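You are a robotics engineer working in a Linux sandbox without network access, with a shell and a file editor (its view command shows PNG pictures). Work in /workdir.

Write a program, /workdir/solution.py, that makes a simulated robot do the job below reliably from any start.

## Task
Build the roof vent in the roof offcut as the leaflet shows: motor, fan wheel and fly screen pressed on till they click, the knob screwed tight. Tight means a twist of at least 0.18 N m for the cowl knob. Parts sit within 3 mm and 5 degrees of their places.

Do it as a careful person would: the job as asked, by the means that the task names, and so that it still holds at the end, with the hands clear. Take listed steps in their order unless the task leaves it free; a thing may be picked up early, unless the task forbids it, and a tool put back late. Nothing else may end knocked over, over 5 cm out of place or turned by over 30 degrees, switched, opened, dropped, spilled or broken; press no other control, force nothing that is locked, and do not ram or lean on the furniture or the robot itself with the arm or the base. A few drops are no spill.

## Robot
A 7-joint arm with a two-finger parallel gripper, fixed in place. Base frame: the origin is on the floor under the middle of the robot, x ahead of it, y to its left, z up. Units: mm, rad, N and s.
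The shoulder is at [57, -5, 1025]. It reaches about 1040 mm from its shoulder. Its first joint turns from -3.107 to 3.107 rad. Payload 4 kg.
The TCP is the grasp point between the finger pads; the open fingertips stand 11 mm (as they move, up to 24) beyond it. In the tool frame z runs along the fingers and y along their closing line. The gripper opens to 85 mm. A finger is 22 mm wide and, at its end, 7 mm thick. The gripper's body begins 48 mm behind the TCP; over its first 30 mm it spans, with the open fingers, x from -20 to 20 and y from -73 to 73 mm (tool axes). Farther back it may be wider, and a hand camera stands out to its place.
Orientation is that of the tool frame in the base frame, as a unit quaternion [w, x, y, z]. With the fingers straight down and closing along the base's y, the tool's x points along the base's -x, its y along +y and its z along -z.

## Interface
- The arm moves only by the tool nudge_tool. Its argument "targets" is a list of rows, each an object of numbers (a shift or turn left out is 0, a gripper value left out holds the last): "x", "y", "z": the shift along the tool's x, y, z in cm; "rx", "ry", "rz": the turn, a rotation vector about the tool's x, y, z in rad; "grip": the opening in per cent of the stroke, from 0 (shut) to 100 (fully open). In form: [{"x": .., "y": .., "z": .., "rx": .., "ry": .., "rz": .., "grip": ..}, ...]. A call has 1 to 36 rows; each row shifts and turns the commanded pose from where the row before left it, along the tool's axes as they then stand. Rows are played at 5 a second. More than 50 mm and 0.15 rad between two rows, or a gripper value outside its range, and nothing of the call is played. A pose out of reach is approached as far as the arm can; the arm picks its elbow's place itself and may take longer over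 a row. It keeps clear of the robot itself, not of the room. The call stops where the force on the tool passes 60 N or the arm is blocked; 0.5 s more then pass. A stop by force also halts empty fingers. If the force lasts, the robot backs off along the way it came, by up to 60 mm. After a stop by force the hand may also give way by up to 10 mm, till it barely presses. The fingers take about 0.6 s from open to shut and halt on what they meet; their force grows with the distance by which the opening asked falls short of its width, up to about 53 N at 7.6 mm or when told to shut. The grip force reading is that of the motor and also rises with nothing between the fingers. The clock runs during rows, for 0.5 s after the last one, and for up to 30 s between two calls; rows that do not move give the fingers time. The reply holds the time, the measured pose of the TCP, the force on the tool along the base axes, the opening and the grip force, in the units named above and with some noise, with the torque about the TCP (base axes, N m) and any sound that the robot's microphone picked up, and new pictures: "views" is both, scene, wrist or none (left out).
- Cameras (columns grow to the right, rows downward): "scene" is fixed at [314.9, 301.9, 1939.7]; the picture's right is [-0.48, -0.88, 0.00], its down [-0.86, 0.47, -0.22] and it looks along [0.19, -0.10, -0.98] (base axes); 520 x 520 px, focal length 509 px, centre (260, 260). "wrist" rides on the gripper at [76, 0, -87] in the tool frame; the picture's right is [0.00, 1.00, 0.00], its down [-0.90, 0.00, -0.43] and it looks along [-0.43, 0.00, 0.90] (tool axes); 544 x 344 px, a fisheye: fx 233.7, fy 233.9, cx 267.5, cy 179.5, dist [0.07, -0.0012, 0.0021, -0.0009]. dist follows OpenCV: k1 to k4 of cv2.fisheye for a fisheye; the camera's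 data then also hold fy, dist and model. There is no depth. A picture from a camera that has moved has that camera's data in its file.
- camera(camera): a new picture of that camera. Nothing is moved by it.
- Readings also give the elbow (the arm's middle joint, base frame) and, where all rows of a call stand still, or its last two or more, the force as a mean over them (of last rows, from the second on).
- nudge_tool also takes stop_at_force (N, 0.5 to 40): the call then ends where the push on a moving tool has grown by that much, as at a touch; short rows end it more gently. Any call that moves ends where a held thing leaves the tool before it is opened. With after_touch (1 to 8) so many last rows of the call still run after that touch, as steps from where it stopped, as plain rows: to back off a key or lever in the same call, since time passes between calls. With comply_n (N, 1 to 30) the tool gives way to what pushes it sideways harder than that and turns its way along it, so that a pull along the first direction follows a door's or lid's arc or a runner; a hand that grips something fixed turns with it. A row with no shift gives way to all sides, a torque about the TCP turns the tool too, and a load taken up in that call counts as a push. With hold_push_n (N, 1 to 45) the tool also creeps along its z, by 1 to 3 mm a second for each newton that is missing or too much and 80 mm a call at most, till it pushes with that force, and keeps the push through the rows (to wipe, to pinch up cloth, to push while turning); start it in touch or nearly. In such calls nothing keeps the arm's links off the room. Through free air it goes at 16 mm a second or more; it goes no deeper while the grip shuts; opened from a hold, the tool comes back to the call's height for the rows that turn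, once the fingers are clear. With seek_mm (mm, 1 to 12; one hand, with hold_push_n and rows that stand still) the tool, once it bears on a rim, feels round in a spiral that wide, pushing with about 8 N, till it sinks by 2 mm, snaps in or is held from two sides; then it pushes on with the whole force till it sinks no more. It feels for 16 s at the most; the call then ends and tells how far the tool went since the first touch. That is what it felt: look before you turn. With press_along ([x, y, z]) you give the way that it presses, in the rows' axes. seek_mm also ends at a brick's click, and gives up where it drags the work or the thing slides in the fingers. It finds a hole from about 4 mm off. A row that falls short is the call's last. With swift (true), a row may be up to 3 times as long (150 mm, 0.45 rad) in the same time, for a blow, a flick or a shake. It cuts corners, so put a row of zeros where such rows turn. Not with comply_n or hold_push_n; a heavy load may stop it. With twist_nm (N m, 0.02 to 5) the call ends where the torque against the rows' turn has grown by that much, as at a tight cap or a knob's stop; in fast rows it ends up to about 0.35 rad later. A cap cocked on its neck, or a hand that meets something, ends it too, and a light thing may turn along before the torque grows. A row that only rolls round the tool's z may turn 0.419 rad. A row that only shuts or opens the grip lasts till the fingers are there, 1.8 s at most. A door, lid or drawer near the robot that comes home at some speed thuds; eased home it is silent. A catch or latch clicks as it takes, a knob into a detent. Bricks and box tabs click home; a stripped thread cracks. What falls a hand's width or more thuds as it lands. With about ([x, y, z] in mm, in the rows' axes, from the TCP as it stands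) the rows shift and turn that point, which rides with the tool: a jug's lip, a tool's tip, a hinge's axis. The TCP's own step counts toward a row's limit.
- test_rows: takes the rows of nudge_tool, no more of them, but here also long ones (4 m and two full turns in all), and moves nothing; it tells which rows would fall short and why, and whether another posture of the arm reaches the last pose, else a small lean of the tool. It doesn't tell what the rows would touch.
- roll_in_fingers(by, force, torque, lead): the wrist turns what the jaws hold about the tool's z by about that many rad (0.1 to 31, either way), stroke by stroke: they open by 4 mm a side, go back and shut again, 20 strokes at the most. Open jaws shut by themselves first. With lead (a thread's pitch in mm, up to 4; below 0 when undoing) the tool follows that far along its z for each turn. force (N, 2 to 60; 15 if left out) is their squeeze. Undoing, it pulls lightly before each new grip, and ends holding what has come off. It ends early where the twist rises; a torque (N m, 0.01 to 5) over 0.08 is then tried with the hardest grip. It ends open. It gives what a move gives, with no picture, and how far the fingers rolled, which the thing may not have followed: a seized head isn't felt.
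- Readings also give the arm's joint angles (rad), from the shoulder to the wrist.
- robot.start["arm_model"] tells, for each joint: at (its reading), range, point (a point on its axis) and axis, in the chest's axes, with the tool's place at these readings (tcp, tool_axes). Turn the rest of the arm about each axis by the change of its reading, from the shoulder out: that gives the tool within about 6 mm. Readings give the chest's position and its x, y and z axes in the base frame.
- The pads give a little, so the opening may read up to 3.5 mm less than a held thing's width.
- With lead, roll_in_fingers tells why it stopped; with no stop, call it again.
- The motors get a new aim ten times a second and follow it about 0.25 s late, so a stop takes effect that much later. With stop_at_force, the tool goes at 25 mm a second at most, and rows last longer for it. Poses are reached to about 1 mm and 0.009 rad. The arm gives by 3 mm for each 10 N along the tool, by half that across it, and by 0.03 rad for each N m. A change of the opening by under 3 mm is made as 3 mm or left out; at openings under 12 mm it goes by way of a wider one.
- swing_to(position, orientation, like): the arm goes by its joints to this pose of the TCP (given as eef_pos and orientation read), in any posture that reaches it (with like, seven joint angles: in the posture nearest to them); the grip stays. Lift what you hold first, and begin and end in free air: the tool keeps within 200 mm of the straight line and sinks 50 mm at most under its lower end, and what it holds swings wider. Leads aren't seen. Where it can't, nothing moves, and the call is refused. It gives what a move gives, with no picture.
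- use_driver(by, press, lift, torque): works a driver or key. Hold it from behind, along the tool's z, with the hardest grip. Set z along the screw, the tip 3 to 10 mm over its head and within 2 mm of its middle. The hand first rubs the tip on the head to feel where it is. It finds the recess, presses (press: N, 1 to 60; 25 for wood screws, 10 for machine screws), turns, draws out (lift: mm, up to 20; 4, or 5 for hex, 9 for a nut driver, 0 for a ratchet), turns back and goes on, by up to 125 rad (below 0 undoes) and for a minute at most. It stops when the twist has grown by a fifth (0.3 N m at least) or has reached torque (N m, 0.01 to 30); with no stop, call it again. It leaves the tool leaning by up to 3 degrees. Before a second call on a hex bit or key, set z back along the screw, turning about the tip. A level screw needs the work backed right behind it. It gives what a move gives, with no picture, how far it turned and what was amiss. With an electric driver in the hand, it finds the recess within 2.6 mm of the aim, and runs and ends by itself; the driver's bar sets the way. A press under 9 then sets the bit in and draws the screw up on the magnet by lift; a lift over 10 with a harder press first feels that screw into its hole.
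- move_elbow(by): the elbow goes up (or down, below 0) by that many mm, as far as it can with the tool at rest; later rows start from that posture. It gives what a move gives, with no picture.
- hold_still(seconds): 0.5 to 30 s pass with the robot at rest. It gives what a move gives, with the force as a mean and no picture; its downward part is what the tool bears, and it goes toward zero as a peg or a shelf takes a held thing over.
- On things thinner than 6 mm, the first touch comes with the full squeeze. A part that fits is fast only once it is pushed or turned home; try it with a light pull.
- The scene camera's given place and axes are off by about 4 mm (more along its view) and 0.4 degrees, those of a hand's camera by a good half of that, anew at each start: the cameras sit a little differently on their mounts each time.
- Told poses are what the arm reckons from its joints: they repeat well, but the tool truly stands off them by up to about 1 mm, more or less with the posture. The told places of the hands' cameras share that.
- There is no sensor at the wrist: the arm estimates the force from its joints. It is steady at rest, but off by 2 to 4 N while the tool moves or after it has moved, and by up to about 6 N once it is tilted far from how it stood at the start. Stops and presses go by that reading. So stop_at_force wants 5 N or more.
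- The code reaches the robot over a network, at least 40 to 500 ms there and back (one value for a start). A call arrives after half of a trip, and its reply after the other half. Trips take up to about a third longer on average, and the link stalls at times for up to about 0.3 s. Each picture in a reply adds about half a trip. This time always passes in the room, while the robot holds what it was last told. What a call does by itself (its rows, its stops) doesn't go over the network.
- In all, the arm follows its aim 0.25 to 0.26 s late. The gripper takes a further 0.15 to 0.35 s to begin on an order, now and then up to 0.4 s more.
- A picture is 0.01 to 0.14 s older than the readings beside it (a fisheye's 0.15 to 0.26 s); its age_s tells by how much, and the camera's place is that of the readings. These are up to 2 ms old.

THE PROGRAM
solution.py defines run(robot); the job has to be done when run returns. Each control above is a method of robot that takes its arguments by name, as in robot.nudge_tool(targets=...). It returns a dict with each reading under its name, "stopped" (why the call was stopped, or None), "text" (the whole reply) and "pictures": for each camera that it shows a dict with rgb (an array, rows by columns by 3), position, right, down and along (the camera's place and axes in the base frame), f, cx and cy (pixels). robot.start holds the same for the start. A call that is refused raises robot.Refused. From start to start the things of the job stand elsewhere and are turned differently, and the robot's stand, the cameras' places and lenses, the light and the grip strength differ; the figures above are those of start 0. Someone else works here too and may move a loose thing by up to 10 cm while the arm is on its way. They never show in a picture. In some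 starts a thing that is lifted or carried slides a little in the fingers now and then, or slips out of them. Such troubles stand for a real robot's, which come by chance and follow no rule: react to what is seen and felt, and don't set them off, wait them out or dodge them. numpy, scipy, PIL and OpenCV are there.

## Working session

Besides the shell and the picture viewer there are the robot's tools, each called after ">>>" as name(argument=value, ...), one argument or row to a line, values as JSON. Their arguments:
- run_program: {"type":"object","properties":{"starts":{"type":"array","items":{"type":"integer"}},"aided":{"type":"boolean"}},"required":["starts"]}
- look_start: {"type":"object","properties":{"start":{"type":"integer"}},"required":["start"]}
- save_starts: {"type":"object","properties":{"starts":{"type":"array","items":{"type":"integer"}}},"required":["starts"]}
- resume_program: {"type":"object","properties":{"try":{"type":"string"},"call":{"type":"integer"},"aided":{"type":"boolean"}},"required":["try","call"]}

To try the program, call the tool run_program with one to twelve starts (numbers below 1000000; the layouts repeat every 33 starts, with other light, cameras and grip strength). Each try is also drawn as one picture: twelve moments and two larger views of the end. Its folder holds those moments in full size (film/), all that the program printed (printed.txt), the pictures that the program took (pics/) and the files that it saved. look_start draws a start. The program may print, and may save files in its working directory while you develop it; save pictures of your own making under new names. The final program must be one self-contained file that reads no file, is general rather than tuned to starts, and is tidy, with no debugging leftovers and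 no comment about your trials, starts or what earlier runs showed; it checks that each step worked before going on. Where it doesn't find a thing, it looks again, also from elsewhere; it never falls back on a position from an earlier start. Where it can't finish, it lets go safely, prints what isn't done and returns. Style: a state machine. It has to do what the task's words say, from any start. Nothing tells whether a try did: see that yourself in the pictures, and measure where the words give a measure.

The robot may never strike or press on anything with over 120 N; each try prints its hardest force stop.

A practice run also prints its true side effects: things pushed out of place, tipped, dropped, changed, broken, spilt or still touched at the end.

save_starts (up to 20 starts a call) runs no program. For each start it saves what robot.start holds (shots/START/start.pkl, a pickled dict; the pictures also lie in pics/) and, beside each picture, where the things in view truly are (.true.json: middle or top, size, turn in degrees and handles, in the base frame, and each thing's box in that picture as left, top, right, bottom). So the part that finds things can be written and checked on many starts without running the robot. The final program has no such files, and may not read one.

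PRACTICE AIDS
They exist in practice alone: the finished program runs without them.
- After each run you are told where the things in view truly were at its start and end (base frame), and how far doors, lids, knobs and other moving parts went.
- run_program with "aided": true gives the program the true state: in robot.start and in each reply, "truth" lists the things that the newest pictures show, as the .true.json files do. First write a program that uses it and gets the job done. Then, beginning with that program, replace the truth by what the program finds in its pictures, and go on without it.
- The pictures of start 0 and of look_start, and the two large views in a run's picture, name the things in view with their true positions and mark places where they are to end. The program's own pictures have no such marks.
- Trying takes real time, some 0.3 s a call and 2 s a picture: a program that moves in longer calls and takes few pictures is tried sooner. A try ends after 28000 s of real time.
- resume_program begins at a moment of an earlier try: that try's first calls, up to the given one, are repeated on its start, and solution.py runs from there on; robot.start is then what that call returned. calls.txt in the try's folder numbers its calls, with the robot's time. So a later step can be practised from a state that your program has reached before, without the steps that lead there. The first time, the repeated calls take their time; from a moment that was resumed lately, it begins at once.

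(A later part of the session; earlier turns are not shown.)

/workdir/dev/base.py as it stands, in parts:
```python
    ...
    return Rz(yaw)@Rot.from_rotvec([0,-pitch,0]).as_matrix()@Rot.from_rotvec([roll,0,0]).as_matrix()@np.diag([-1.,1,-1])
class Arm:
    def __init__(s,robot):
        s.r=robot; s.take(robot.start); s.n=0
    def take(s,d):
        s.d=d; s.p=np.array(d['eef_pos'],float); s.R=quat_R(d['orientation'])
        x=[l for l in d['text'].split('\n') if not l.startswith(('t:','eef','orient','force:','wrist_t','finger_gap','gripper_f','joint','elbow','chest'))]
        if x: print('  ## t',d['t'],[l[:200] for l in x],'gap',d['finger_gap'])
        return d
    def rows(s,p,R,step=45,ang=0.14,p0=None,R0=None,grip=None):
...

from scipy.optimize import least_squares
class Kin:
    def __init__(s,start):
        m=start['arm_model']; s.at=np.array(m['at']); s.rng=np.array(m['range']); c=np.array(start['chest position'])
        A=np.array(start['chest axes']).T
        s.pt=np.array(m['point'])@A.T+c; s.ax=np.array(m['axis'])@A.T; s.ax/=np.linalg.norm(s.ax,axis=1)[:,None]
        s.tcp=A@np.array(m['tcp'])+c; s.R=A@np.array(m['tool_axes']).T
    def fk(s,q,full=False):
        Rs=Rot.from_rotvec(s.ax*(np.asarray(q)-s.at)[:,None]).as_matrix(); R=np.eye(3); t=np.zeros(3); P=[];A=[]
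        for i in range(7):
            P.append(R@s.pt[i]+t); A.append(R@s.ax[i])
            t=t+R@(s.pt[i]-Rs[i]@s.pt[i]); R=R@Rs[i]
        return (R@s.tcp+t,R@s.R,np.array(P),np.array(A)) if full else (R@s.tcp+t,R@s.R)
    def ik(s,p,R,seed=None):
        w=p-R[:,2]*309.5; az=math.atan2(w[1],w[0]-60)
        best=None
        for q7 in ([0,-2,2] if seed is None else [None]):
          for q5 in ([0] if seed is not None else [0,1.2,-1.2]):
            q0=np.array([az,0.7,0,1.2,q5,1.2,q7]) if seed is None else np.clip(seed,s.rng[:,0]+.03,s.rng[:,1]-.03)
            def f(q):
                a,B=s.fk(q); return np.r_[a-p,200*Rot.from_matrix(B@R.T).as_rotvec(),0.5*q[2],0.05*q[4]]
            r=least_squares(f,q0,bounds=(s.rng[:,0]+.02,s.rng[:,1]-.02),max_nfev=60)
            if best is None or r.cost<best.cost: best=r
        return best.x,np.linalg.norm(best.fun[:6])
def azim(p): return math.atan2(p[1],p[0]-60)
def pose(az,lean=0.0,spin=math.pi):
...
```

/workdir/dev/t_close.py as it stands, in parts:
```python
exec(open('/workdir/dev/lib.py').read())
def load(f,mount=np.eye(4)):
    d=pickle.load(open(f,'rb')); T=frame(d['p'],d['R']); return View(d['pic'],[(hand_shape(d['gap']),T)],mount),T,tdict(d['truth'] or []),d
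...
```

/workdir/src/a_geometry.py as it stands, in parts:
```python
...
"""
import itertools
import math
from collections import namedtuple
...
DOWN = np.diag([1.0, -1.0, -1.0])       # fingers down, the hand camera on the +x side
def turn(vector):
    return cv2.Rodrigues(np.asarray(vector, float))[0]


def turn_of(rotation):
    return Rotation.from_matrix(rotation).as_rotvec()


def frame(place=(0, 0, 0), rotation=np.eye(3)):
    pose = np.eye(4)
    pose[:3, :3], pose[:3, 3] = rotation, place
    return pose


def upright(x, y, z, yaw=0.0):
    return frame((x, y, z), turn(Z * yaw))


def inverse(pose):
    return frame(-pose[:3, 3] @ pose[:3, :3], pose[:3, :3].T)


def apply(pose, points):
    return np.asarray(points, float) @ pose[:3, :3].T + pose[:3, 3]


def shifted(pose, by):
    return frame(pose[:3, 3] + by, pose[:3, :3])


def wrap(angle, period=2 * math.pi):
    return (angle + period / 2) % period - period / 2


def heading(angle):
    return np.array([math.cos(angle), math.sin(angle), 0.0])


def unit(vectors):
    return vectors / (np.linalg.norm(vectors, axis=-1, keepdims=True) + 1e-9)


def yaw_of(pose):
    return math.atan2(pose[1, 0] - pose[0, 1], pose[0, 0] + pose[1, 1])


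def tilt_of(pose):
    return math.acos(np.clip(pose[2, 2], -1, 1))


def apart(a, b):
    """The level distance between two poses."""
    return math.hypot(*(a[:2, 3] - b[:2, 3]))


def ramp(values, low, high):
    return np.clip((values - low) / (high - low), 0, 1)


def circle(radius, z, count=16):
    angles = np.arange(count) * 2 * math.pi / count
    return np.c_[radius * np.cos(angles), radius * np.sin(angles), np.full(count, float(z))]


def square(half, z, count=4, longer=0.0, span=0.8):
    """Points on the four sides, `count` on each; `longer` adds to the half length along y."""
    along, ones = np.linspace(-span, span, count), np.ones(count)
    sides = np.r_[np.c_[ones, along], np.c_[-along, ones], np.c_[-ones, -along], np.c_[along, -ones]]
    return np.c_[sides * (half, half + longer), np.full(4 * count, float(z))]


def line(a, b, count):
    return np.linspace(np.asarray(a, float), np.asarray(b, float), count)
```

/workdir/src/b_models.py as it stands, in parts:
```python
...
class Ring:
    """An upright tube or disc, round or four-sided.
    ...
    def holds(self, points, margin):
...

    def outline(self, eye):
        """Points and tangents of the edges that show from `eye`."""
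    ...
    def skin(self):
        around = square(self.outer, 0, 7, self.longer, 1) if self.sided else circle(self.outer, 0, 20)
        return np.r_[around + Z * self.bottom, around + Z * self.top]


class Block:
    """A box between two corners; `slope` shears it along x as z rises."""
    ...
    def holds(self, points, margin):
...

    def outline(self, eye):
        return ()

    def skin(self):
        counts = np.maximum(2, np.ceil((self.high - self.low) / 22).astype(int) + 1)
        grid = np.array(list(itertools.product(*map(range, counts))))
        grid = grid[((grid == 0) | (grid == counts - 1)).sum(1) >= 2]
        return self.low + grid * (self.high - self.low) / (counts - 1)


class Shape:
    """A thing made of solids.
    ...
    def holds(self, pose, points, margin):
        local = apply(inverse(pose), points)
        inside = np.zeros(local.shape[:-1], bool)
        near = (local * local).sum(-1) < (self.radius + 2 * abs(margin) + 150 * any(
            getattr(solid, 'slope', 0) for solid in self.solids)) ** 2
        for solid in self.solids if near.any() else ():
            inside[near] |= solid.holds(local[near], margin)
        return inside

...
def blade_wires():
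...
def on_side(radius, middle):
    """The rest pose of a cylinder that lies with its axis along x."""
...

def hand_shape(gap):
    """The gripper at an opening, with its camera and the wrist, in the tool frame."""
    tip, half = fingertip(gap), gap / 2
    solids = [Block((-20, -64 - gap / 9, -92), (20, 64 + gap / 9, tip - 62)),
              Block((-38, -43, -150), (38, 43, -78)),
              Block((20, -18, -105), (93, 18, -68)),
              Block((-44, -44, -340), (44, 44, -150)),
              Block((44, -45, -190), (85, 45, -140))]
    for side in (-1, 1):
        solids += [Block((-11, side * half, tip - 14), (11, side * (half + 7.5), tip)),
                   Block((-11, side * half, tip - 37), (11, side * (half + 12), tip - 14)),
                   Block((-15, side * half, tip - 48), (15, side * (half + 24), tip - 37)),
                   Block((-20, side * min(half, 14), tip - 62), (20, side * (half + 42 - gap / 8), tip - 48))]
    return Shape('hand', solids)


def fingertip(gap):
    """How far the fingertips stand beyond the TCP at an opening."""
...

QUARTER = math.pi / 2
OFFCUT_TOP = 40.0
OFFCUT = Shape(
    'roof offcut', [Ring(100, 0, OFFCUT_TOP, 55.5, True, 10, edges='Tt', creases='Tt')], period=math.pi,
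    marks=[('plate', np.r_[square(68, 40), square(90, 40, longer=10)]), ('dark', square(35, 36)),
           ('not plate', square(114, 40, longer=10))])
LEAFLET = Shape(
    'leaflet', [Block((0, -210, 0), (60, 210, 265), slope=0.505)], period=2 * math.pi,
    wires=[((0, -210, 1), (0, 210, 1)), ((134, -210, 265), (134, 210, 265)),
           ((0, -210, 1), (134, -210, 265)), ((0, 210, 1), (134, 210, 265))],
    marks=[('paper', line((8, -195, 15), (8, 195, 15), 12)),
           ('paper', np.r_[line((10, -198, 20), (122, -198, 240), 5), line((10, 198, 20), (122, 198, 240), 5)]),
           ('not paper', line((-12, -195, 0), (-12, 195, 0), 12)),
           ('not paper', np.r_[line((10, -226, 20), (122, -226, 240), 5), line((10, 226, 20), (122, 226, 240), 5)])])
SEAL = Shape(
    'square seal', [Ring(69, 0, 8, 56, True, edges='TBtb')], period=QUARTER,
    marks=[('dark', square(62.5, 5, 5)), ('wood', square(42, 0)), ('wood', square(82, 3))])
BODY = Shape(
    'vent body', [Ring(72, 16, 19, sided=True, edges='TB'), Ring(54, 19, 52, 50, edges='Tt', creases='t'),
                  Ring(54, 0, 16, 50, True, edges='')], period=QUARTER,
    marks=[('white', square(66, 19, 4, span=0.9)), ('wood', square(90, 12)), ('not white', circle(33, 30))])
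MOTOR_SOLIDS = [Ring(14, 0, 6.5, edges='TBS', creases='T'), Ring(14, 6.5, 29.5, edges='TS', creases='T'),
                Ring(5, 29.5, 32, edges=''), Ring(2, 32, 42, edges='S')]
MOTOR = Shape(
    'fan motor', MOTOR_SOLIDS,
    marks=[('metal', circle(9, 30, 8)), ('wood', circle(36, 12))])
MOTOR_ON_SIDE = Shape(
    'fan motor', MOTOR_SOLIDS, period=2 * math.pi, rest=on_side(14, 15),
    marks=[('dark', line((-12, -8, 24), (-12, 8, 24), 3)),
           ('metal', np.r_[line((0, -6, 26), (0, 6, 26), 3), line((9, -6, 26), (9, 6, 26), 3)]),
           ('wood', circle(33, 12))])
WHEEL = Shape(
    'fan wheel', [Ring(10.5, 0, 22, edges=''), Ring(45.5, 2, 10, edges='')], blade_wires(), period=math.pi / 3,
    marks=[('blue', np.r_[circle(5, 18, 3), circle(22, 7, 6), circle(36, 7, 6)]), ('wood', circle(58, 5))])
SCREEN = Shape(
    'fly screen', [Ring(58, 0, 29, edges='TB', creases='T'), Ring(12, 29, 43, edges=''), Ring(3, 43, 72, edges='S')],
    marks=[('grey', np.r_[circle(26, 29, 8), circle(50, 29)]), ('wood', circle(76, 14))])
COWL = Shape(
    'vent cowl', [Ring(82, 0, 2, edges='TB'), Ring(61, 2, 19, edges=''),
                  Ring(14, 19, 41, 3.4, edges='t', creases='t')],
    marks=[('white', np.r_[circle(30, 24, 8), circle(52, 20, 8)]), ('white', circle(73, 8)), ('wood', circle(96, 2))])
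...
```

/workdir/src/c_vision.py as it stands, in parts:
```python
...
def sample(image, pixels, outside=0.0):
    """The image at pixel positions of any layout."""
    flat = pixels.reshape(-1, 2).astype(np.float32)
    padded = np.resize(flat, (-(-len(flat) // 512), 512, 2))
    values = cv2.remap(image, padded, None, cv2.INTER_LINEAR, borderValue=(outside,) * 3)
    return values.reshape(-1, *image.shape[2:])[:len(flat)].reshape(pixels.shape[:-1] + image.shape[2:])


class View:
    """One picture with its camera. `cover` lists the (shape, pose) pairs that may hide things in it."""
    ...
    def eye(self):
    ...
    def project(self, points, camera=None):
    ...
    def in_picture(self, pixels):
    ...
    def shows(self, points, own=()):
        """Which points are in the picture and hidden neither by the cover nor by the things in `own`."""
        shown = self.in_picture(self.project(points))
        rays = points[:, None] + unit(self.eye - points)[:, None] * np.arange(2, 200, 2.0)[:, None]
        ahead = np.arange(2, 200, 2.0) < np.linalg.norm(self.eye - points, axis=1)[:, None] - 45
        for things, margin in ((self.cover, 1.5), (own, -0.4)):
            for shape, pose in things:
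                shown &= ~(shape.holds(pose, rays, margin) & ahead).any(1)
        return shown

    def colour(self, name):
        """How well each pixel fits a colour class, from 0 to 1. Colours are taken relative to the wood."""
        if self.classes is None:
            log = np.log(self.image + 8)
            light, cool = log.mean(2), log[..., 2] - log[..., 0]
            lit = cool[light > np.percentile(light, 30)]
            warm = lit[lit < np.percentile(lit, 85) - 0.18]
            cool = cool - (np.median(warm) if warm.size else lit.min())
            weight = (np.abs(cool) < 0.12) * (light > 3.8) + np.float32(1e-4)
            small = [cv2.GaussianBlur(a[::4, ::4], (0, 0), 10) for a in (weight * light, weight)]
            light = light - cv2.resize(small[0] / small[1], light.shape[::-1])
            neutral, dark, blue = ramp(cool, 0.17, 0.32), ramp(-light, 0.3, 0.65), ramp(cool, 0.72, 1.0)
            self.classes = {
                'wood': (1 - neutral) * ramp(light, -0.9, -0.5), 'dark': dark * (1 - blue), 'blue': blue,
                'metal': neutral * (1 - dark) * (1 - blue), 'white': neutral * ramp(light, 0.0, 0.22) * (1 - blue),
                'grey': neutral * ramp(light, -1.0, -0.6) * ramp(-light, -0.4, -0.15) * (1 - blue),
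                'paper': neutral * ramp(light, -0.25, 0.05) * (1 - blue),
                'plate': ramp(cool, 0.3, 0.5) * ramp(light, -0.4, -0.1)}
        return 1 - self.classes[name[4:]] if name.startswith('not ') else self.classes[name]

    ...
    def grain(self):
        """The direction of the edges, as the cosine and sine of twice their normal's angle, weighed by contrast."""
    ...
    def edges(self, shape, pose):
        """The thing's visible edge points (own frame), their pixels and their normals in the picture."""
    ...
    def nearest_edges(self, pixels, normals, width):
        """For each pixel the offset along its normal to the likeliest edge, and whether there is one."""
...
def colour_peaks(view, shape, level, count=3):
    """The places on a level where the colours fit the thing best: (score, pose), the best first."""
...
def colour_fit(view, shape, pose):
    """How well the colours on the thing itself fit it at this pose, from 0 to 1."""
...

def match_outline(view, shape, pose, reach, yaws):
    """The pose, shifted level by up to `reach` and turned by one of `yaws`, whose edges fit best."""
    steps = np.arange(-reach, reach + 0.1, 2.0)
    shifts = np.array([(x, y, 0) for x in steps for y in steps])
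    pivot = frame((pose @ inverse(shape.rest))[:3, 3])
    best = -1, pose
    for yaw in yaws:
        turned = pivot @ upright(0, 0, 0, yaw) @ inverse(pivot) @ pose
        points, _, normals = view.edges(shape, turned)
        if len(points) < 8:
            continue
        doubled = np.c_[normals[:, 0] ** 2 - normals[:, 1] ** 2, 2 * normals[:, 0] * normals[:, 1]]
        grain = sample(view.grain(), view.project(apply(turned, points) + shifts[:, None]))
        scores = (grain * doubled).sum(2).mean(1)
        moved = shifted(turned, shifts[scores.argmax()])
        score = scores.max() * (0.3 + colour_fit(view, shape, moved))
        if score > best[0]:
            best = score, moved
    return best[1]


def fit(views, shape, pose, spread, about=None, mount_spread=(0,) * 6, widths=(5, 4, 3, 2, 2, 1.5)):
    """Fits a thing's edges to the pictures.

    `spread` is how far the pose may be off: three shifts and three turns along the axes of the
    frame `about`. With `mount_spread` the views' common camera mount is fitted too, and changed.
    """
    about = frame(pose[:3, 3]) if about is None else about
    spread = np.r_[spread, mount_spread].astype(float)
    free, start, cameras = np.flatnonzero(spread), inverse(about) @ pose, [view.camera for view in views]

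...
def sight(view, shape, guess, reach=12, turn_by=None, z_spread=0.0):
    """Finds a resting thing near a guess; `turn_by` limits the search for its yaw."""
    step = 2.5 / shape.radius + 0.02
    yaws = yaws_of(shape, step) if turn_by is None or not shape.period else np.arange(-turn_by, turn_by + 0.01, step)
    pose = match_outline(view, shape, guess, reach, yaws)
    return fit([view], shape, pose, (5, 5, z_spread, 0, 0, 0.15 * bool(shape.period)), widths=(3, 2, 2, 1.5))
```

View /tmp/a.png

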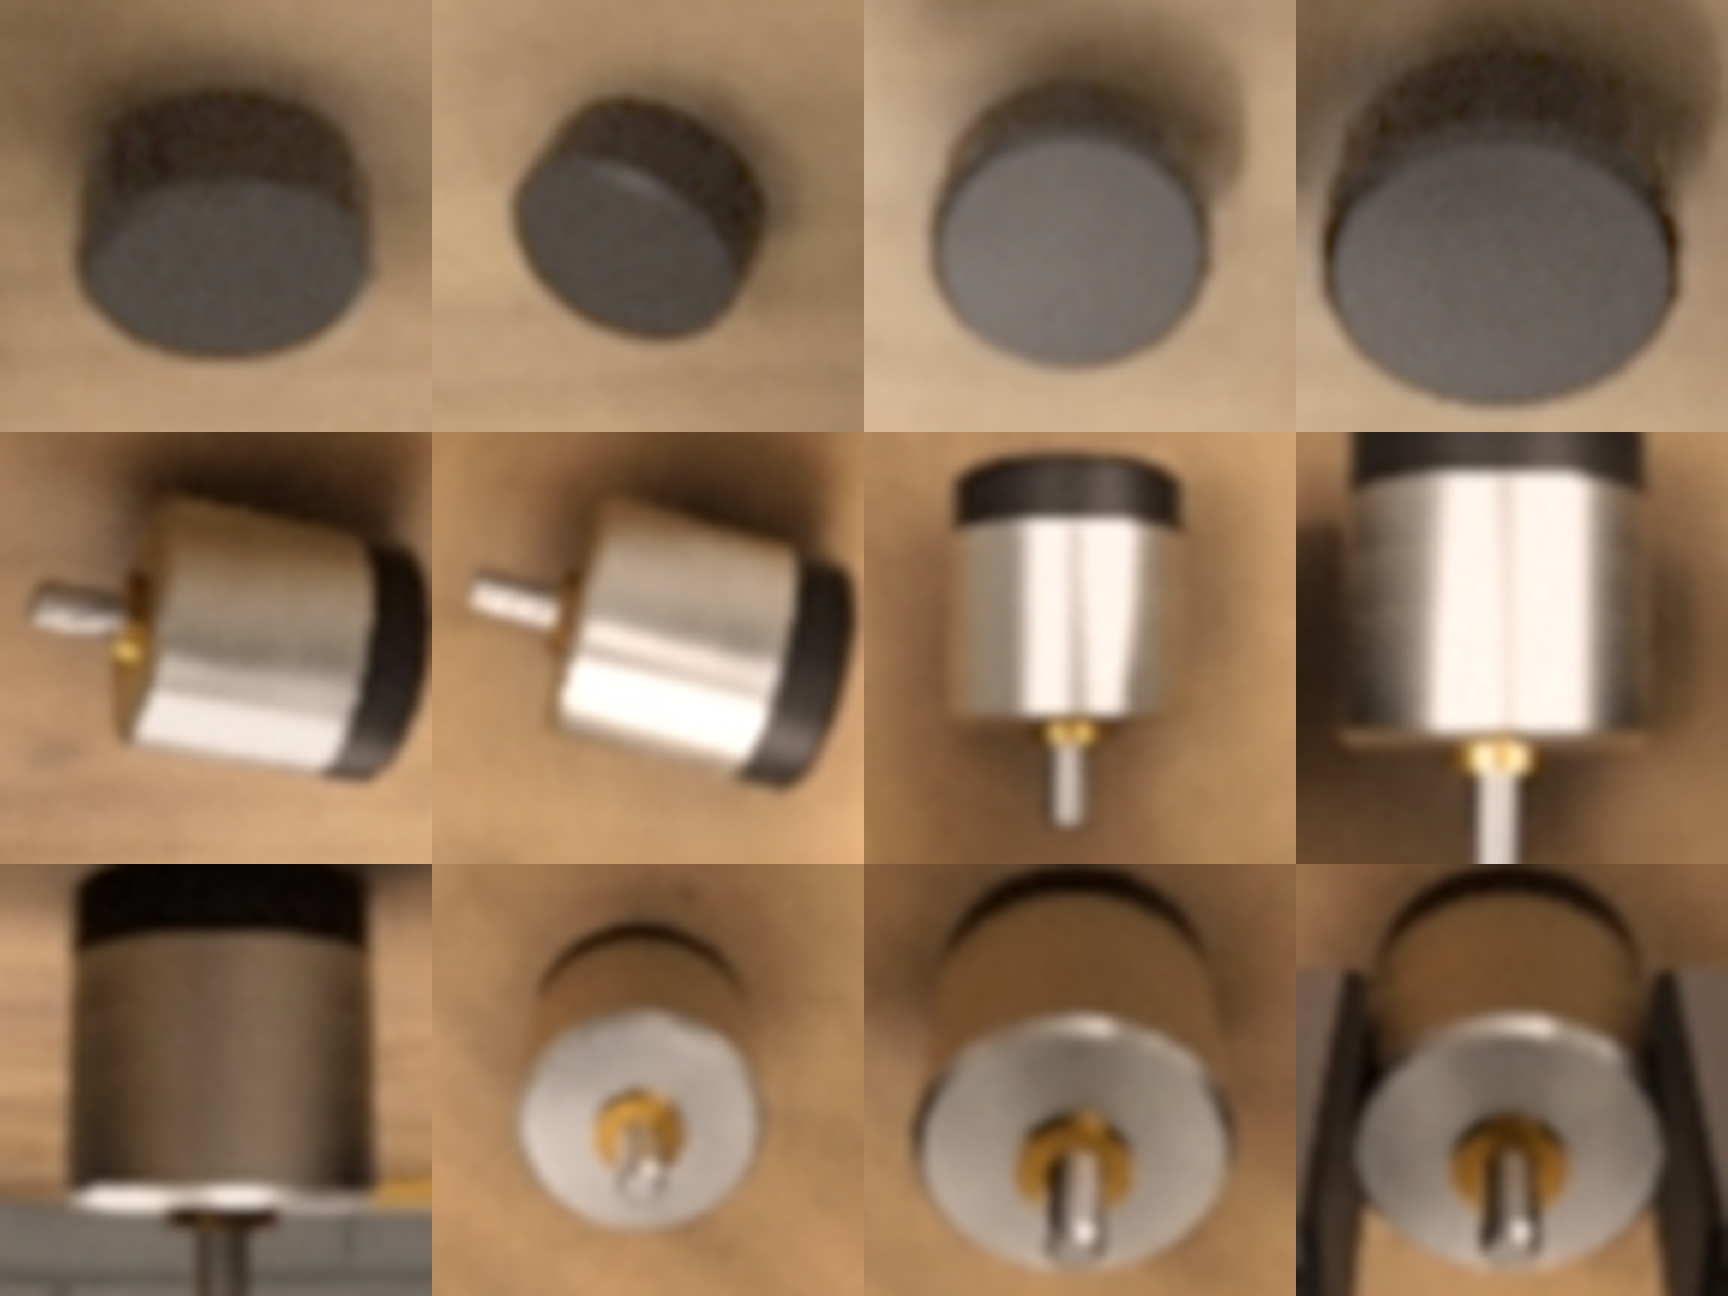

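View /tmp/b.png

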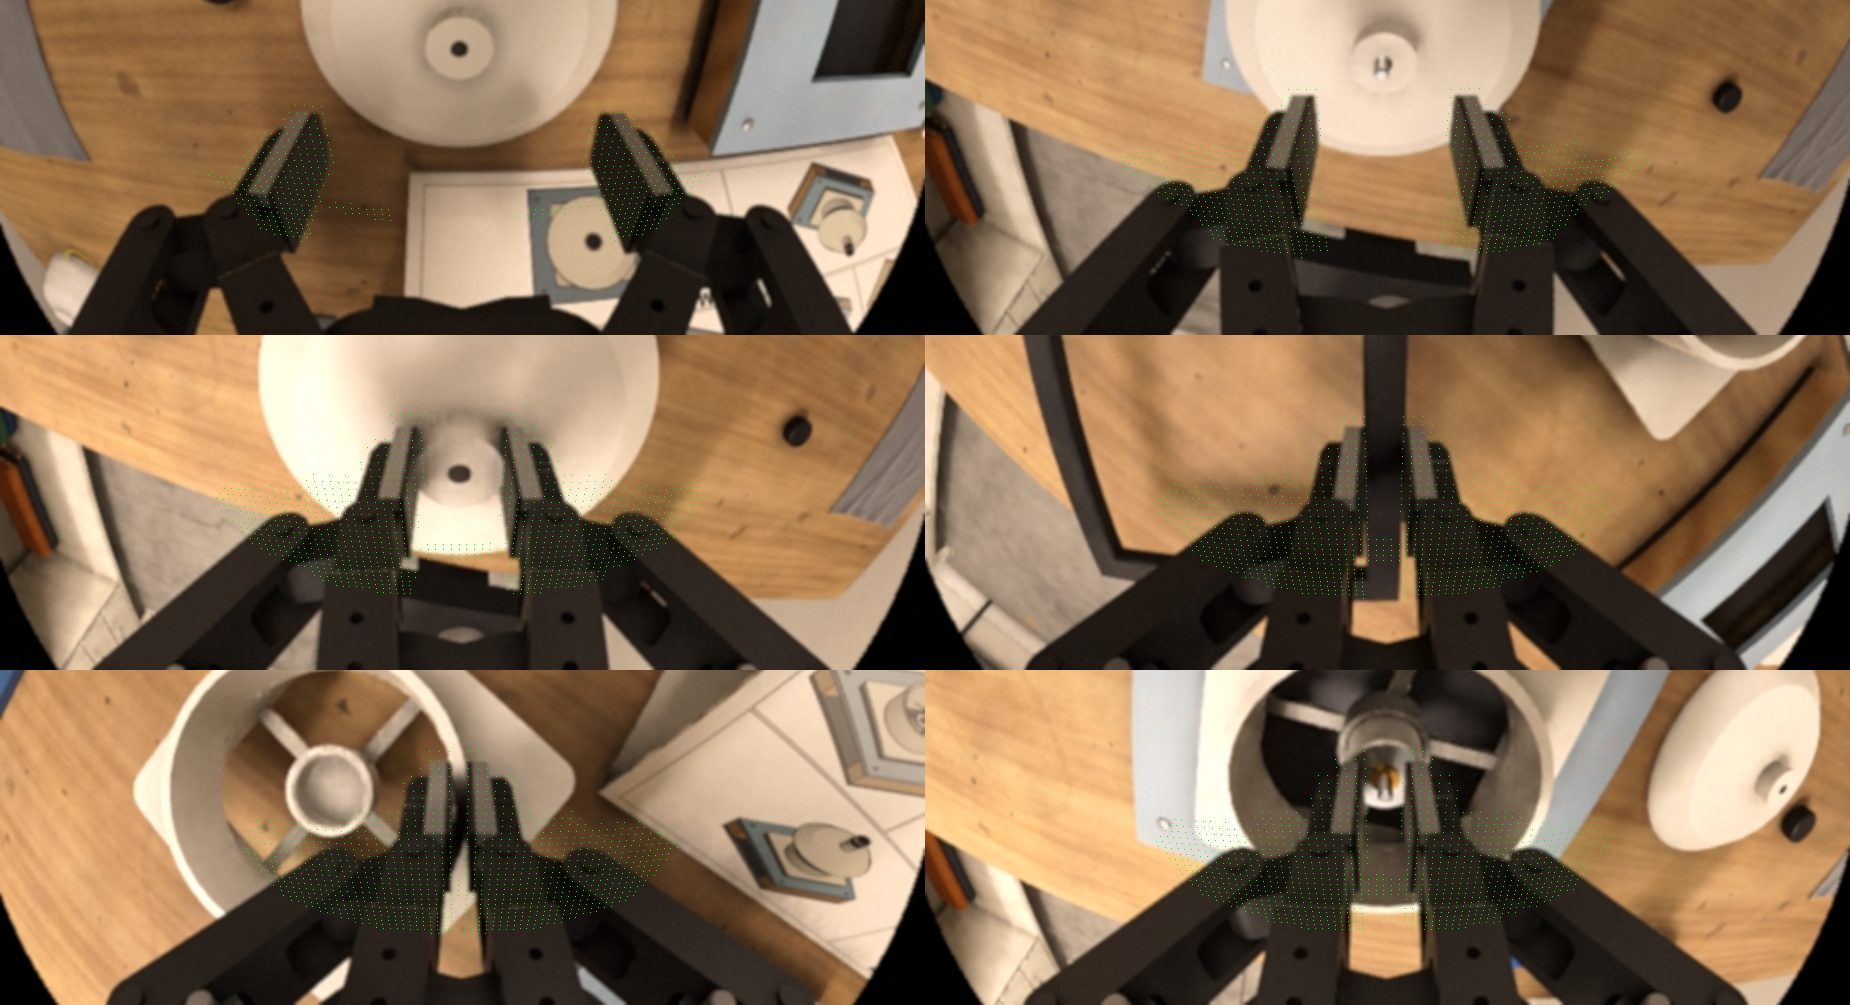

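```bash
cd /workdir && python3 - <<'E'
import re
f='src/c_vision.py'; s=open(f).read()
old=s[s.index("        shown = self.in_picture(self.project(points))\n"):s.index("    def colour(self, name):")]
new='''        shown = self.in_picture(self.project(points))
        lengths = np.linalg.norm(self.eye - points, axis=1)[:, None]
        steps = np.hstack([np.minimum(np.arange(2, 130, 2.0), lengths - 45),
                           np.maximum(lengths - np.arange(45, 150, 3.0), 2)])
        rays = points[:, None] + unit(self.eye - points)[:, None] * steps[..., None]
        for things, margin in ((self.cover, 1.5), (own, -0.4)):
            for shape, pose in things:
                shown &= ~shape.holds(pose, rays, margin).any(1)
        return shown

'''
open(f,'w').write(s.replace(old,new))
E
cat > /tmp/dims.py <<'E'
__name__='x'
exec(open('/workdir/dev/t_close.py').read())
M=pickle.load(open('/tmp/M0.pkl','rb'))
def resid(vs,sh,pose):
    """signed median offset (mm, outward) per ring edge"""
    out={}
    for k,sol in enumerate(sh.solids):
        for e in getattr(sol,'edges',''):
            one=Ring(sol.outer,sol.bottom,sol.top,sol.inner,sol.sided,sol.longer,e,sol.creases); A=[];b=[]
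            for v in vs:
                P,Tn=Shape('',[one]).outline(pose,v.eye)
                if not len(P): continue
                ok=v.shows(apply(pose,P),[(sh,pose)]); P,Tn=P[ok],Tn[ok]
                if not len(P): continue
                px=v.project(apply(pose,P)); n=unit(v.project(apply(pose,P+.3*Tn))-px)[:,::-1]*(1,-1); off,ok=v.nearest_edges(px,n,2.5)
                rad=unit(P*(1,1,0)) if not sol.sided else np.cross(Tn,Z)
                a=np.c_[((v.project(apply(pose,P+.1*rad))-px)*n).sum(1),((v.project(apply(pose,P+.1*Z))-px)*n).sum(1)]*10
                A.append(a[ok]); b.append(off[ok])
            if not A: continue
            A=np.vstack(A); b=np.concatenate(b); x=np.zeros(2)
            for i in range(10):
                w=1/(1+((A@x-b)/.4)**2); x=np.linalg.solve((A.T*w)@A+np.eye(2)*.5,(A.T*w)@b)
            out[k,e]=(x.round(2).tolist(),len(b),round(float(np.median(abs(A@x-b))),2))
    return out
def run(name,files,sh,pose,spread=(5,5,0,0,0,.1)):
    vs=[load(f'runs/{f}.pkl',M)[0] for f in files]; f=fit(vs,sh,pose,spread); print(name,(f.pose@inverse(sh.rest))[:3,3],round(f.support,2),resid(vs,sh,f.pose))
run('knob',[f'003_start0/knob{i}' for i in range(5)]+['008_start0/k0','008_start0/k1'],Shape('',[Ring(15.8,0,18,edges='TS',creases='T')]),upright(669,-169.5,850))
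MS=[Ring(14,0,6.5,edges='TBS',creases='T'),Ring(13.5,6.5,29.5,edges='TS',creases='T'),Ring(5,29.5,32,edges='T',creases='T'),Ring(2,32,42,edges='S')]
run('lying',[f'003_start0/motor{i}' for i in range(5)]+['007_start0/m0','007_start0/m1'],Shape('',MS,rest=on_side(14,15)),upright(500.3,358.5,850,math.radians(-106))@on_side(14,15))
v,T,tr,d=load('runs/007_start0/m6.pkl'); c=tr['motor']['centre']; print(c)
run('stand',['007_start0/m5','007_start0/m6','007_start0/m7'],Shape('',MS),upright(c[0]-1,c[1],850))
run('screen',[f'003_start0/screen{i}' for i in range(5)]+[f'004_start0/screen{i}' for i in range(3)]+['008_start0/s0','008_start0/s1'],SCREEN,upright(463.5,-99.5,850))
run('cowl',[f'003_start0/cowl{i}' for i in range(5)]+['008_start0/c0','008_start0/c1'],COWL,upright(699,-49.5,850))
B=Shape('',BODY.solids+[Ring(18,5,18.5,14.5,edges='Tt',creases='Tt')])
run('body',[f'004_start0/body{i}' for i in range(6)],B,upright(729,446,850,math.radians(-4.3)))
run('seal',[f'003_start0/seal{i}' for i in range(5)],SEAL,upright(537,533.5,850,math.radians(-139.3)))
run('offcut',[f'003_start0/offcut{i}' for i in range(5)],OFFCUT,upright(664,200.4,850))
run('body in',['007_start0/b7'],B,upright(664,200.4,882))
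E
python3 /tmp/dims.py
```

```text
knob [ 668.43 -169.14  850.  ] 0.66 {(0, 'T'): ([0.17, -1.13], 235, 0.33), (0, 'S'): ([0.17, 0.0], 84, 0.31)}
lying [499.91 358.37 850.  ] 0.57 {(0, 'T'): ([-0.87, 0.39], 139, 0.28), (0, 'B'): ([-1.2, -0.2], 114, 0.3), (0, 'S'): ([-0.27, -0.0], 27, 0.31), (1, 'T'): ([0.13, -0.49], 194, 0.63), (1, 'S'): ([0.34, 0.0], 76, 0.54), (2, 'T'): ([-0.45, -0.57], 72, 0.33), (3, 'S'): ([-0.34, -0.0], 42, 0.56)}
[501.0, 450.0, 871.0]
stand [499.33 450.38 850.  ] 0.69 {(0, 'T'): ([0.0, 0.91], 59, 0.35), (0, 'B'): ([-0.39, 0.18], 47, 0.24), (0, 'S'): ([-0.22, -0.0], 12, 0.47), (1, 'T'): ([-0.42, 0.18], 95, 0.55), (1, 'S'): ([0.19, 0.0], 38, 0.62), (2, 'T'): ([0.09, -0.56], 32, 0.4), (3, 'S'): ([0.01, 0.0], 18, 0.54)}Traceback (most recent call last):
  File "/tmp/dims.py", line 32, in <module>
    run('screen',[f'003_start0/screen{i}' for i in range(5)]+[f'004_start0/screen{i}' for i in range(3)]+['008_start0/s0','008_start0/s1'],SCREEN,upright(463.5,-99.5,850))
    ~~~^^^^^^^^^^^^^^^^^^^^^^^^^^^^^^^^^^^^^^^^^^^^^^^^^^^^^^^^^^^^^^^^^^^^^^^^^^^^^^^^^^^^^^^^^^^^^^^^^^^^^^^^^^^^^^^^^^^^^^^^^^^^^^^^^^^^^^^^^^^^^^^^^^^^^^^^^^^^^^^^^^^^
  File "/tmp/dims.py", line 26, in run
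    vs=[load(f'runs/{f}.pkl',M)[0] for f in files]; f=fit(vs,sh,pose,spread); print(name,(f.pose@inverse(sh.rest))[:3,3],round(f.support,2),resid(vs,sh,f.pose))
                                                                                                                                            ~~~~~^^^^^^^^^^^^^^
  File "/tmp/dims.py", line 11, in resid
    P,Tn=Shape('',[one]).outline(pose,v.eye)
         ~~~~~~~~~~~~~~~~~~~~~~~^^^^^^^^^^^^
  File "/workdir/src/b_models.py", line 101, in outline
    return np.concatenate([piece[0] for piece in pieces]), np.concatenate([piece[1] for piece in pieces])
           ~~~~~~~~~~~~~~^^^^^^^^^^^^^^^^^^^^^^^^^^^^^^^^
ValueError: need at least one array to concatenate
```

```bash
cd /workdir && sed -i "s|P,Tn=Shape('',\[one\]).outline(pose,v.eye)|P,Tn=Shape('',[one]).outline(pose,v.eye) if list(one.outline(apply(inverse(pose),v.eye))) else ([],[])|" /tmp/dims.py && python3 /tmp/dims.py | tail -6
```

```text
screen [463.5  -99.39 850.  ] 0.85 {(0, 'T'): ([-0.01, -0.26], 594, 0.25), (0, 'B'): ([-0.52, -0.95], 123, 0.55), (2, 'S'): ([-0.07, 0.0], 153, 0.61)}
cowl [699.02 -49.45 850.  ] 0.99 {(0, 'T'): ([-0.08, 0.03], 382, 0.14), (0, 'B'): ([-0.26, 0.12], 19, 0.26), (2, 't'): ([-0.13, -0.55], 70, 0.16)}
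body [728.61 446.31 850.  ] 0.86 {(0, 'T'): ([0.31, 0.04], 181, 0.16), (0, 'B'): ([0.52, 0.39], 15, 0.2), (1, 'T'): ([-0.07, -0.73], 310, 0.26), (1, 't'): ([-0.3, -0.72], 379, 0.25), (3, 'T'): ([0.26, -0.63], 270, 0.19), (3, 't'): ([-0.09, -1.75], 216, 0.32)}
seal [537.16 533.46 850.  ] 0.94 {(0, 'T'): ([-0.33, -0.74], 201, 0.15), (0, 'B'): ([-0.18, 0.46], 70, 0.27), (0, 't'): ([-0.18, -1.26], 70, 0.18), (0, 'b'): ([-0.29, 0.24], 210, 0.2)}
offcut [663.68 200.42 850.  ] 0.99 {(0, 'T'): ([-0.08, -0.18], 218, 0.14), (0, 't'): ([-0.06, -0.35], 279, 0.17)}
body in [663.21 200.64 882.  ] 0.98 {(0, 'T'): ([0.2, 0.58], 32, 0.13), (1, 'T'): ([0.11, -0.47], 43, 0.15), (1, 't'): ([-0.31, -0.26], 44, 0.16), (3, 'T'): ([0.41, 0.69], 22, 0.12), (3, 't'): ([0.23, 0.44], 21, 0.28)}
```

```bash
cd /workdir && python3 - <<'E'
f='src/b_models.py'; s=open(f).read()
s=s[:s.index("QUARTER = math.pi / 2")]+'''QUARTER = math.pi / 2
OFFCUT_TOP = 40.0
OFFCUT = Shape(
    'roof offcut', [Ring(100, 0, OFFCUT_TOP, 55.5, True, 10, edges='Tt', creases='Tt')], period=math.pi,
    marks=[('plate', np.r_[square(68, 40), square(90, 40, longer=10)]), ('dark', square(35, 36)),
           ('not plate', square(114, 40, longer=10))])
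LEAFLET = Shape(
    'leaflet', [Block((0, -210, 0), (200, 210, 265), slope=0.56)], period=2 * math.pi,
    wires=[((0, -210, 1), (0, 210, 1)), ((149, -210, 265), (149, 210, 265)),
           ((0, -210, 1), (149, -210, 265)), ((0, 210, 1), (149, 210, 265))],
    marks=[('paper', line((8, -195, 15), (8, 195, 15), 12)),
           ('paper', np.r_[line((11, -198, 20), (135, -198, 240), 5), line((11, 198, 20), (135, 198, 240), 5)]),
           ('not paper', line((-12, -195, 0), (-12, 195, 0), 12)),
           ('not paper', np.r_[line((11, -226, 20), (135, -226, 240), 5), line((11, 226, 20), (135, 226, 240), 5)])])
SEAL = Shape(
    'square seal', [Ring(68.8, 0.3, 7.5, 55.8, True, edges='TBtb')], period=QUARTER,
    marks=[('dark', square(62.5, 5, 5)), ('wood', square(42, 0)), ('wood', square(82, 3))])
BODY = Shape(
    'vent body', [Ring(72.3, 16.3, 19.3, 50, True, edges='TB'), Ring(54, 19, 51.7, 49.8, edges='Tt', creases='t'),
                  Ring(54, 0, 16.3, 50, True, edges=''), Ring(18.3, 3, 18.5, 14.5, edges='T', creases='T')],
    period=QUARTER,
    marks=[('white', square(66, 19, 4, span=0.9)), ('wood', square(90, 12)), ('not white', circle(33, 30))])
MOTOR_SOLIDS = [Ring(13.5, 0, 6.8, creases='T'), Ring(13.4, 6.8, 29.5, edges='T', creases='T'),
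                Ring(4.9, 29.5, 31.5, edges='T', creases='T'), Ring(1.9, 31.5, 42, edges='S')]
MOTOR = Shape(
    'fan motor', MOTOR_SOLIDS,
    marks=[('metal', circle(9, 30, 8)), ('wood', circle(40, 12))])
MOTOR_ON_SIDE = Shape(
    'fan motor', MOTOR_SOLIDS, period=2 * math.pi, rest=on_side(14, 15),
    marks=[('dark', line((-12, -8, 24), (-12, 8, 24), 3)),
           ('metal', np.r_[line((0, -6, 26), (0, 6, 26), 3), line((9, -6, 26), (9, 6, 26), 3)]),
           ('wood', circle(33, 12))])
WHEEL = Shape(
    'fan wheel', [Ring(10.5, 0, 22, edges=''), Ring(45.5, 2, 10, edges='')], blade_wires(), period=math.pi / 3,
    marks=[('blue', np.r_[circle(5, 18, 3), circle(22, 7, 6), circle(36, 7, 6)]), ('wood', circle(58, 5))])
SCREEN = Shape(
    'fly screen', [Ring(58, 0, 29, edges='T', creases='T'), Ring(12, 29, 43, edges=''), Ring(3, 43, 72, edges='S')],
    marks=[('grey', np.r_[circle(26, 29, 8), circle(50, 29)]), ('wood', circle(76, 14))])
COWL = Shape(
    'vent cowl', [Ring(82, 0, 2, edges='TB'), Ring(61, 2, 19, edges=''),
                  Ring(14, 19, 41, 3.3, edges='t', creases='t')],
    marks=[('white', np.r_[circle(30, 24, 8), circle(52, 20, 8)]), ('white', circle(73, 8)), ('wood', circle(96, 2))])
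KNOB = Shape(
    'cowl knob', [Ring(16, 0, 17, edges='TS', creases='T')],
    marks=[('dark', np.r_[circle(4, 12, 3), circle(11, 12, 8)]), ('wood', circle(31, 8))])

# How a part is held: on a wall `radius` from its axis (0: across the axis), from height `low` to `high`.
Hold = namedtuple('Hold', 'radius low high width opening leans')
# Heights of a part's foot over the bench: `clear` of its mate, lying `loose` on it, and `home`.
# `press` is the opening at which the fingertips push it home, and the height on it where they bear.
Part = namedtuple('Part', 'shape hold clear loose home press on_side', defaults=(None, None))
SLIGHT_LEANS = (0.0, 0.15, 0.3, 0.45)
PARTS = [
    Part(SEAL, Hold(62.3, 1.2, 8, 13, 36, (0.0, 0.15, 0.3, 0.5)), 40, 40, 40),
    Part(BODY, Hold(51, 26, 52, 6, 28, (0.0, 0.2, 0.35, 0.5, 0.65, 0.8, 0.95)), 48, 32, 32),
    Part(MOTOR, Hold(0, 16, 30, 28, 50, SLIGHT_LEANS), 51, 38, 37, (13, 30), MOTOR_ON_SIDE),
    Part(WHEEL, Hold(0, 11.5, 22, 22, 44, SLIGHT_LEANS), 79, 71.5, 69.5, (0, 22)),
    Part(SCREEN, Hold(0, 31, 43, 24, 46, SLIGHT_LEANS), 85, 77, 76, (34, 29)),
    Part(COWL, Hold(0, 29, 41, 28, 50, SLIGHT_LEANS + (0.6,)), 124, 96, 96),
    Part(KNOB, Hold(0, 3, 18, 32, 54, SLIGHT_LEANS), 148, 143, 137),
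]

'''
s=s.replace('''        around = square(self.outer, 0, 7, self.longer, 1) if self.sided else circle(self.outer, 0, 20)
        return np.r_[around + Z * self.bottom, around + Z * self.top]
''','''        rings = [(self.outer, self.top)] + [(size, self.bottom) for size in np.arange(self.outer, self.inner, -22)]
        return np.concatenate([square(size, z, 7, self.longer, 1) if self.sided else circle(size, z, int(size / 4) + 5)
                               for size, z in rings])
''')
s=s.replace('''        return self.low + grid * (self.high - self.low) / (counts - 1)
''','''        points = self.low + grid * (self.high - self.low) / (counts - 1)
        return points + self.slope * points[:, 2:] * X
''')
s=s.replace('''        near = (local * local).sum(-1) < (self.radius + 2 * abs(margin) + 150 * any(
            getattr(solid, 'slope', 0) for solid in self.solids)) ** 2
''','''        near = (local * local).sum(-1) < (self.radius + 2 * abs(margin)) ** 2
''')
s=s.replace("def hand_shape(gap):","@functools.lru_cache(maxsize=None)\ndef hand_shape(gap):")
open(f,'w').write(s)
f='src/a_geometry.py'; s=open(f).read(); s=s.replace("import itertools\n","import enum\nimport functools\nimport itertools\n"); open(f,'w').write(s)

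f='src/c_vision.py'; s=open(f).read()
old=s[s.index("def match_outline("):s.index("def fit(")]
new='''def best_match(view, shape, poses, shifts, by_colour=False):
    """Of the poses, each moved by any of the shifts, the one whose edges agree best with the picture."""
    best = -1, poses[0]
    for pose in poses:
        points, _, normals = view.edges(shape, pose)
        if len(points) < 8:
            continue
        doubled = np.c_[normals[:, 0] ** 2 - normals[:, 1] ** 2, 2 * normals[:, 0] * normals[:, 1]]
        scores = (sample(view.grain(), view.project(apply(pose, points) + shifts[:, None])) * doubled).sum(2).mean(1)
        moved = shifted(pose, shifts[scores.argmax()])
        score = scores.max() * (0.3 + colour_fit(view, shape, moved) if by_colour else 1)
        if score > best[0]:
            best = score, moved
    return best[1]


def shifts_in(first, second, reach, step):
    steps = np.arange(-reach, reach + 0.1, step)
    return np.array([a * first + b * second for a in steps for b in steps])


def turned_about(pivot, axis, angles, pose):
    return [pivot @ frame(rotation=turn(axis * angle)) @ inverse(pivot) @ pose for angle in angles]


'''
s=s.replace(old,new)
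s=s.replace("    pose = match_outline(view, shape, guess, reach, yaws)\n","""    poses = turned_about(frame((guess @ inverse(shape.rest))[:3, 3]), Z, yaws, guess)
    pose = best_match(view, shape, poses, shifts_in(X, Y, reach, 2.0), by_colour=True)
""")
s+='''
def sight_in_hand(view, shape, tool, guess):
    """Finds the held part, which can slide and swing between the pads."""
    pads = tool @ frame(Z * 16)
    spread = (2.5, 0.7, 2.5, 0.03, 0.05, 0.08 if shape.period else 0.01)
    kept = fit([view], shape, guess, spread, pads, widths=(4, 3, 2, 2, 1.5))
    if kept.support > 0.8:
        return kept
    poses = turned_about(pads, Y, np.arange(-0.3, 0.31, 0.04), guess)
    found = best_match(view, shape, poses, shifts_in(tool[:3, 0], tool[:3, 2], 10.5, 1.5))
    slid = fit([view], shape, found, spread, pads, widths=(3, 2, 2, 1.5))
    return slid if slid.support > kept.support + 0.12 else kept

'''
open(f,'w').write(s)
E
cat > src/d_planning.py <<'E'

# ---------------------------------------------------------------- planning

def tool_turn(yaw, lean=0.0):
    """The tool's orientation with the camera toward `yaw` and the fingers leaning that way by `lean`."""
    return turn(Z * yaw) @ turn(-Y * lean) @ DOWN


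def twist_and_tilt(pose):
    x, y, z, w = Rotation.from_matrix(pose[:3, :3] @ DOWN).as_quat()
    twist = 2 * math.atan2(z, w)
    return twist, turn_of(turn(-Z * twist) @ pose[:3, :3] @ DOWN)


def grasp_pose(point, yaw, lean, hold):
    """The tool's pose with its pads evenly about the upright line through `point`, over the heights of the hold."""
    rotation = tool_turn(yaw, lean)
    tips = point + heading(yaw) * (hold.high - hold.low) / 2 * math.tan(lean) + Z * (hold.low + 11 * abs(math.sin(lean)))
    return frame(tips - rotation[:, 2] * fingertip(hold.width), rotation)


def upright_grasps(part):
    """The ways to hold a standing part, as tool poses in its own frame."""
    hold = part.hold
    yaws = np.arange(0, 2 * math.pi, QUARTER if part.shape is SEAL else math.pi / 12)
    return [grasp_pose(heading(yaw + side * QUARTER) * hold.radius, yaw, lean, hold)
            for yaw in yaws for lean in hold.leans for side in ((-1, 1) if hold.radius else (0,))]


def side_grasps(part, leans):
    """The ways to hold a part that lies on its side, the fingers leaning from its head toward its foot."""
    rest, grasps = part.on_side.rest, []
    for lean, flip in itertools.product(leans, (0, math.pi)):
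        rotation = tool_turn(math.pi, lean) @ turn(Z * flip)
        beyond = min(10, (rest[2, 3] - 2.5 - 11 * abs(math.sin(lean))) / math.cos(lean))
        grasps.append(inverse(rest) @ frame(Z * rest[2, 3] - rotation[:, 2] * (fingertip(part.hold.width) - beyond), rotation))
    return grasps


class Planner:
    """Knows the arm's reach and what stands on the bench, and plans grasps and ways."""

    def __init__(self, start):
        model = start['arm_model']
        chest = frame(start['chest position'], np.array(start['chest axes']).T)
        points = apply(chest, model['point'])
        self.shoulder = np.r_[points[0, :2], points[1, 2]]
        self.upper, self.fore = math.dist(points[1], points[3]), math.dist(points[3], points[5])
        self.hand = math.dist(points[5], apply(chest, model['tcp']))
        self.easy_span = self.upper + self.fore - 22
        self.level = None
        self.things = {}        # name: (shape, pose)

    def azimuth(self, pose):
        return math.atan2(pose[1, 3] - self.shoulder[1], pose[0, 3] - self.shoulder[0])

    def to_wrist(self, pose):
        return pose[:3, 3] - pose[:3, 2] * self.hand - self.shoulder

    def span(self, pose):
        return np.linalg.norm(self.to_wrist(pose))

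    def posture(self, pose):
        """The joint angles for a tool pose with the elbow straight up, and the elbow's height."""
        wrist = self.to_wrist(pose)
        span = np.clip(np.linalg.norm(wrist), 150, self.upper + self.fore - 0.1)
        swivel = math.atan2(wrist[1], wrist[0])
        lift = math.atan2(math.hypot(*wrist[:2]), wrist[2]) \
            - math.acos((self.upper ** 2 + span ** 2 - self.fore ** 2) / (2 * self.upper * span))
        bend = math.acos((span ** 2 - self.upper ** 2 - self.fore ** 2) / (2 * self.upper * self.fore))
        left = turn(-Y * (lift + bend)) @ turn(-Z * swivel) @ pose[:3, :3] @ turn(Z * math.pi)
        roll, flex = -math.atan2(left[1, 2], left[0, 2]), math.acos(np.clip(left[2, 2], -1, 1))
        spin = -math.atan2(left[2, 1], -left[2, 0])
        if abs(roll) > 2.4:
            roll, flex, spin = wrap(roll + math.pi), -flex, wrap(spin + math.pi)
        return np.array([swivel, lift, 0, bend, roll, flex, spin]), self.shoulder[2] + self.upper * math.cos(lift)

    def strain(self, pose):
        """How awkward a tool pose is for the arm; infinite if it is out of reach."""
        joints, span = self.posture(pose)[0], self.span(pose)
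        twist = abs(wrap(twist_and_tilt(pose)[0] - self.azimuth(pose)))
        if span > self.easy_span + 8 or joints[3] > 2.4 or abs(joints[5]) > 1.95 or max(abs(joints[6]), twist) > 2.6:
            return math.inf
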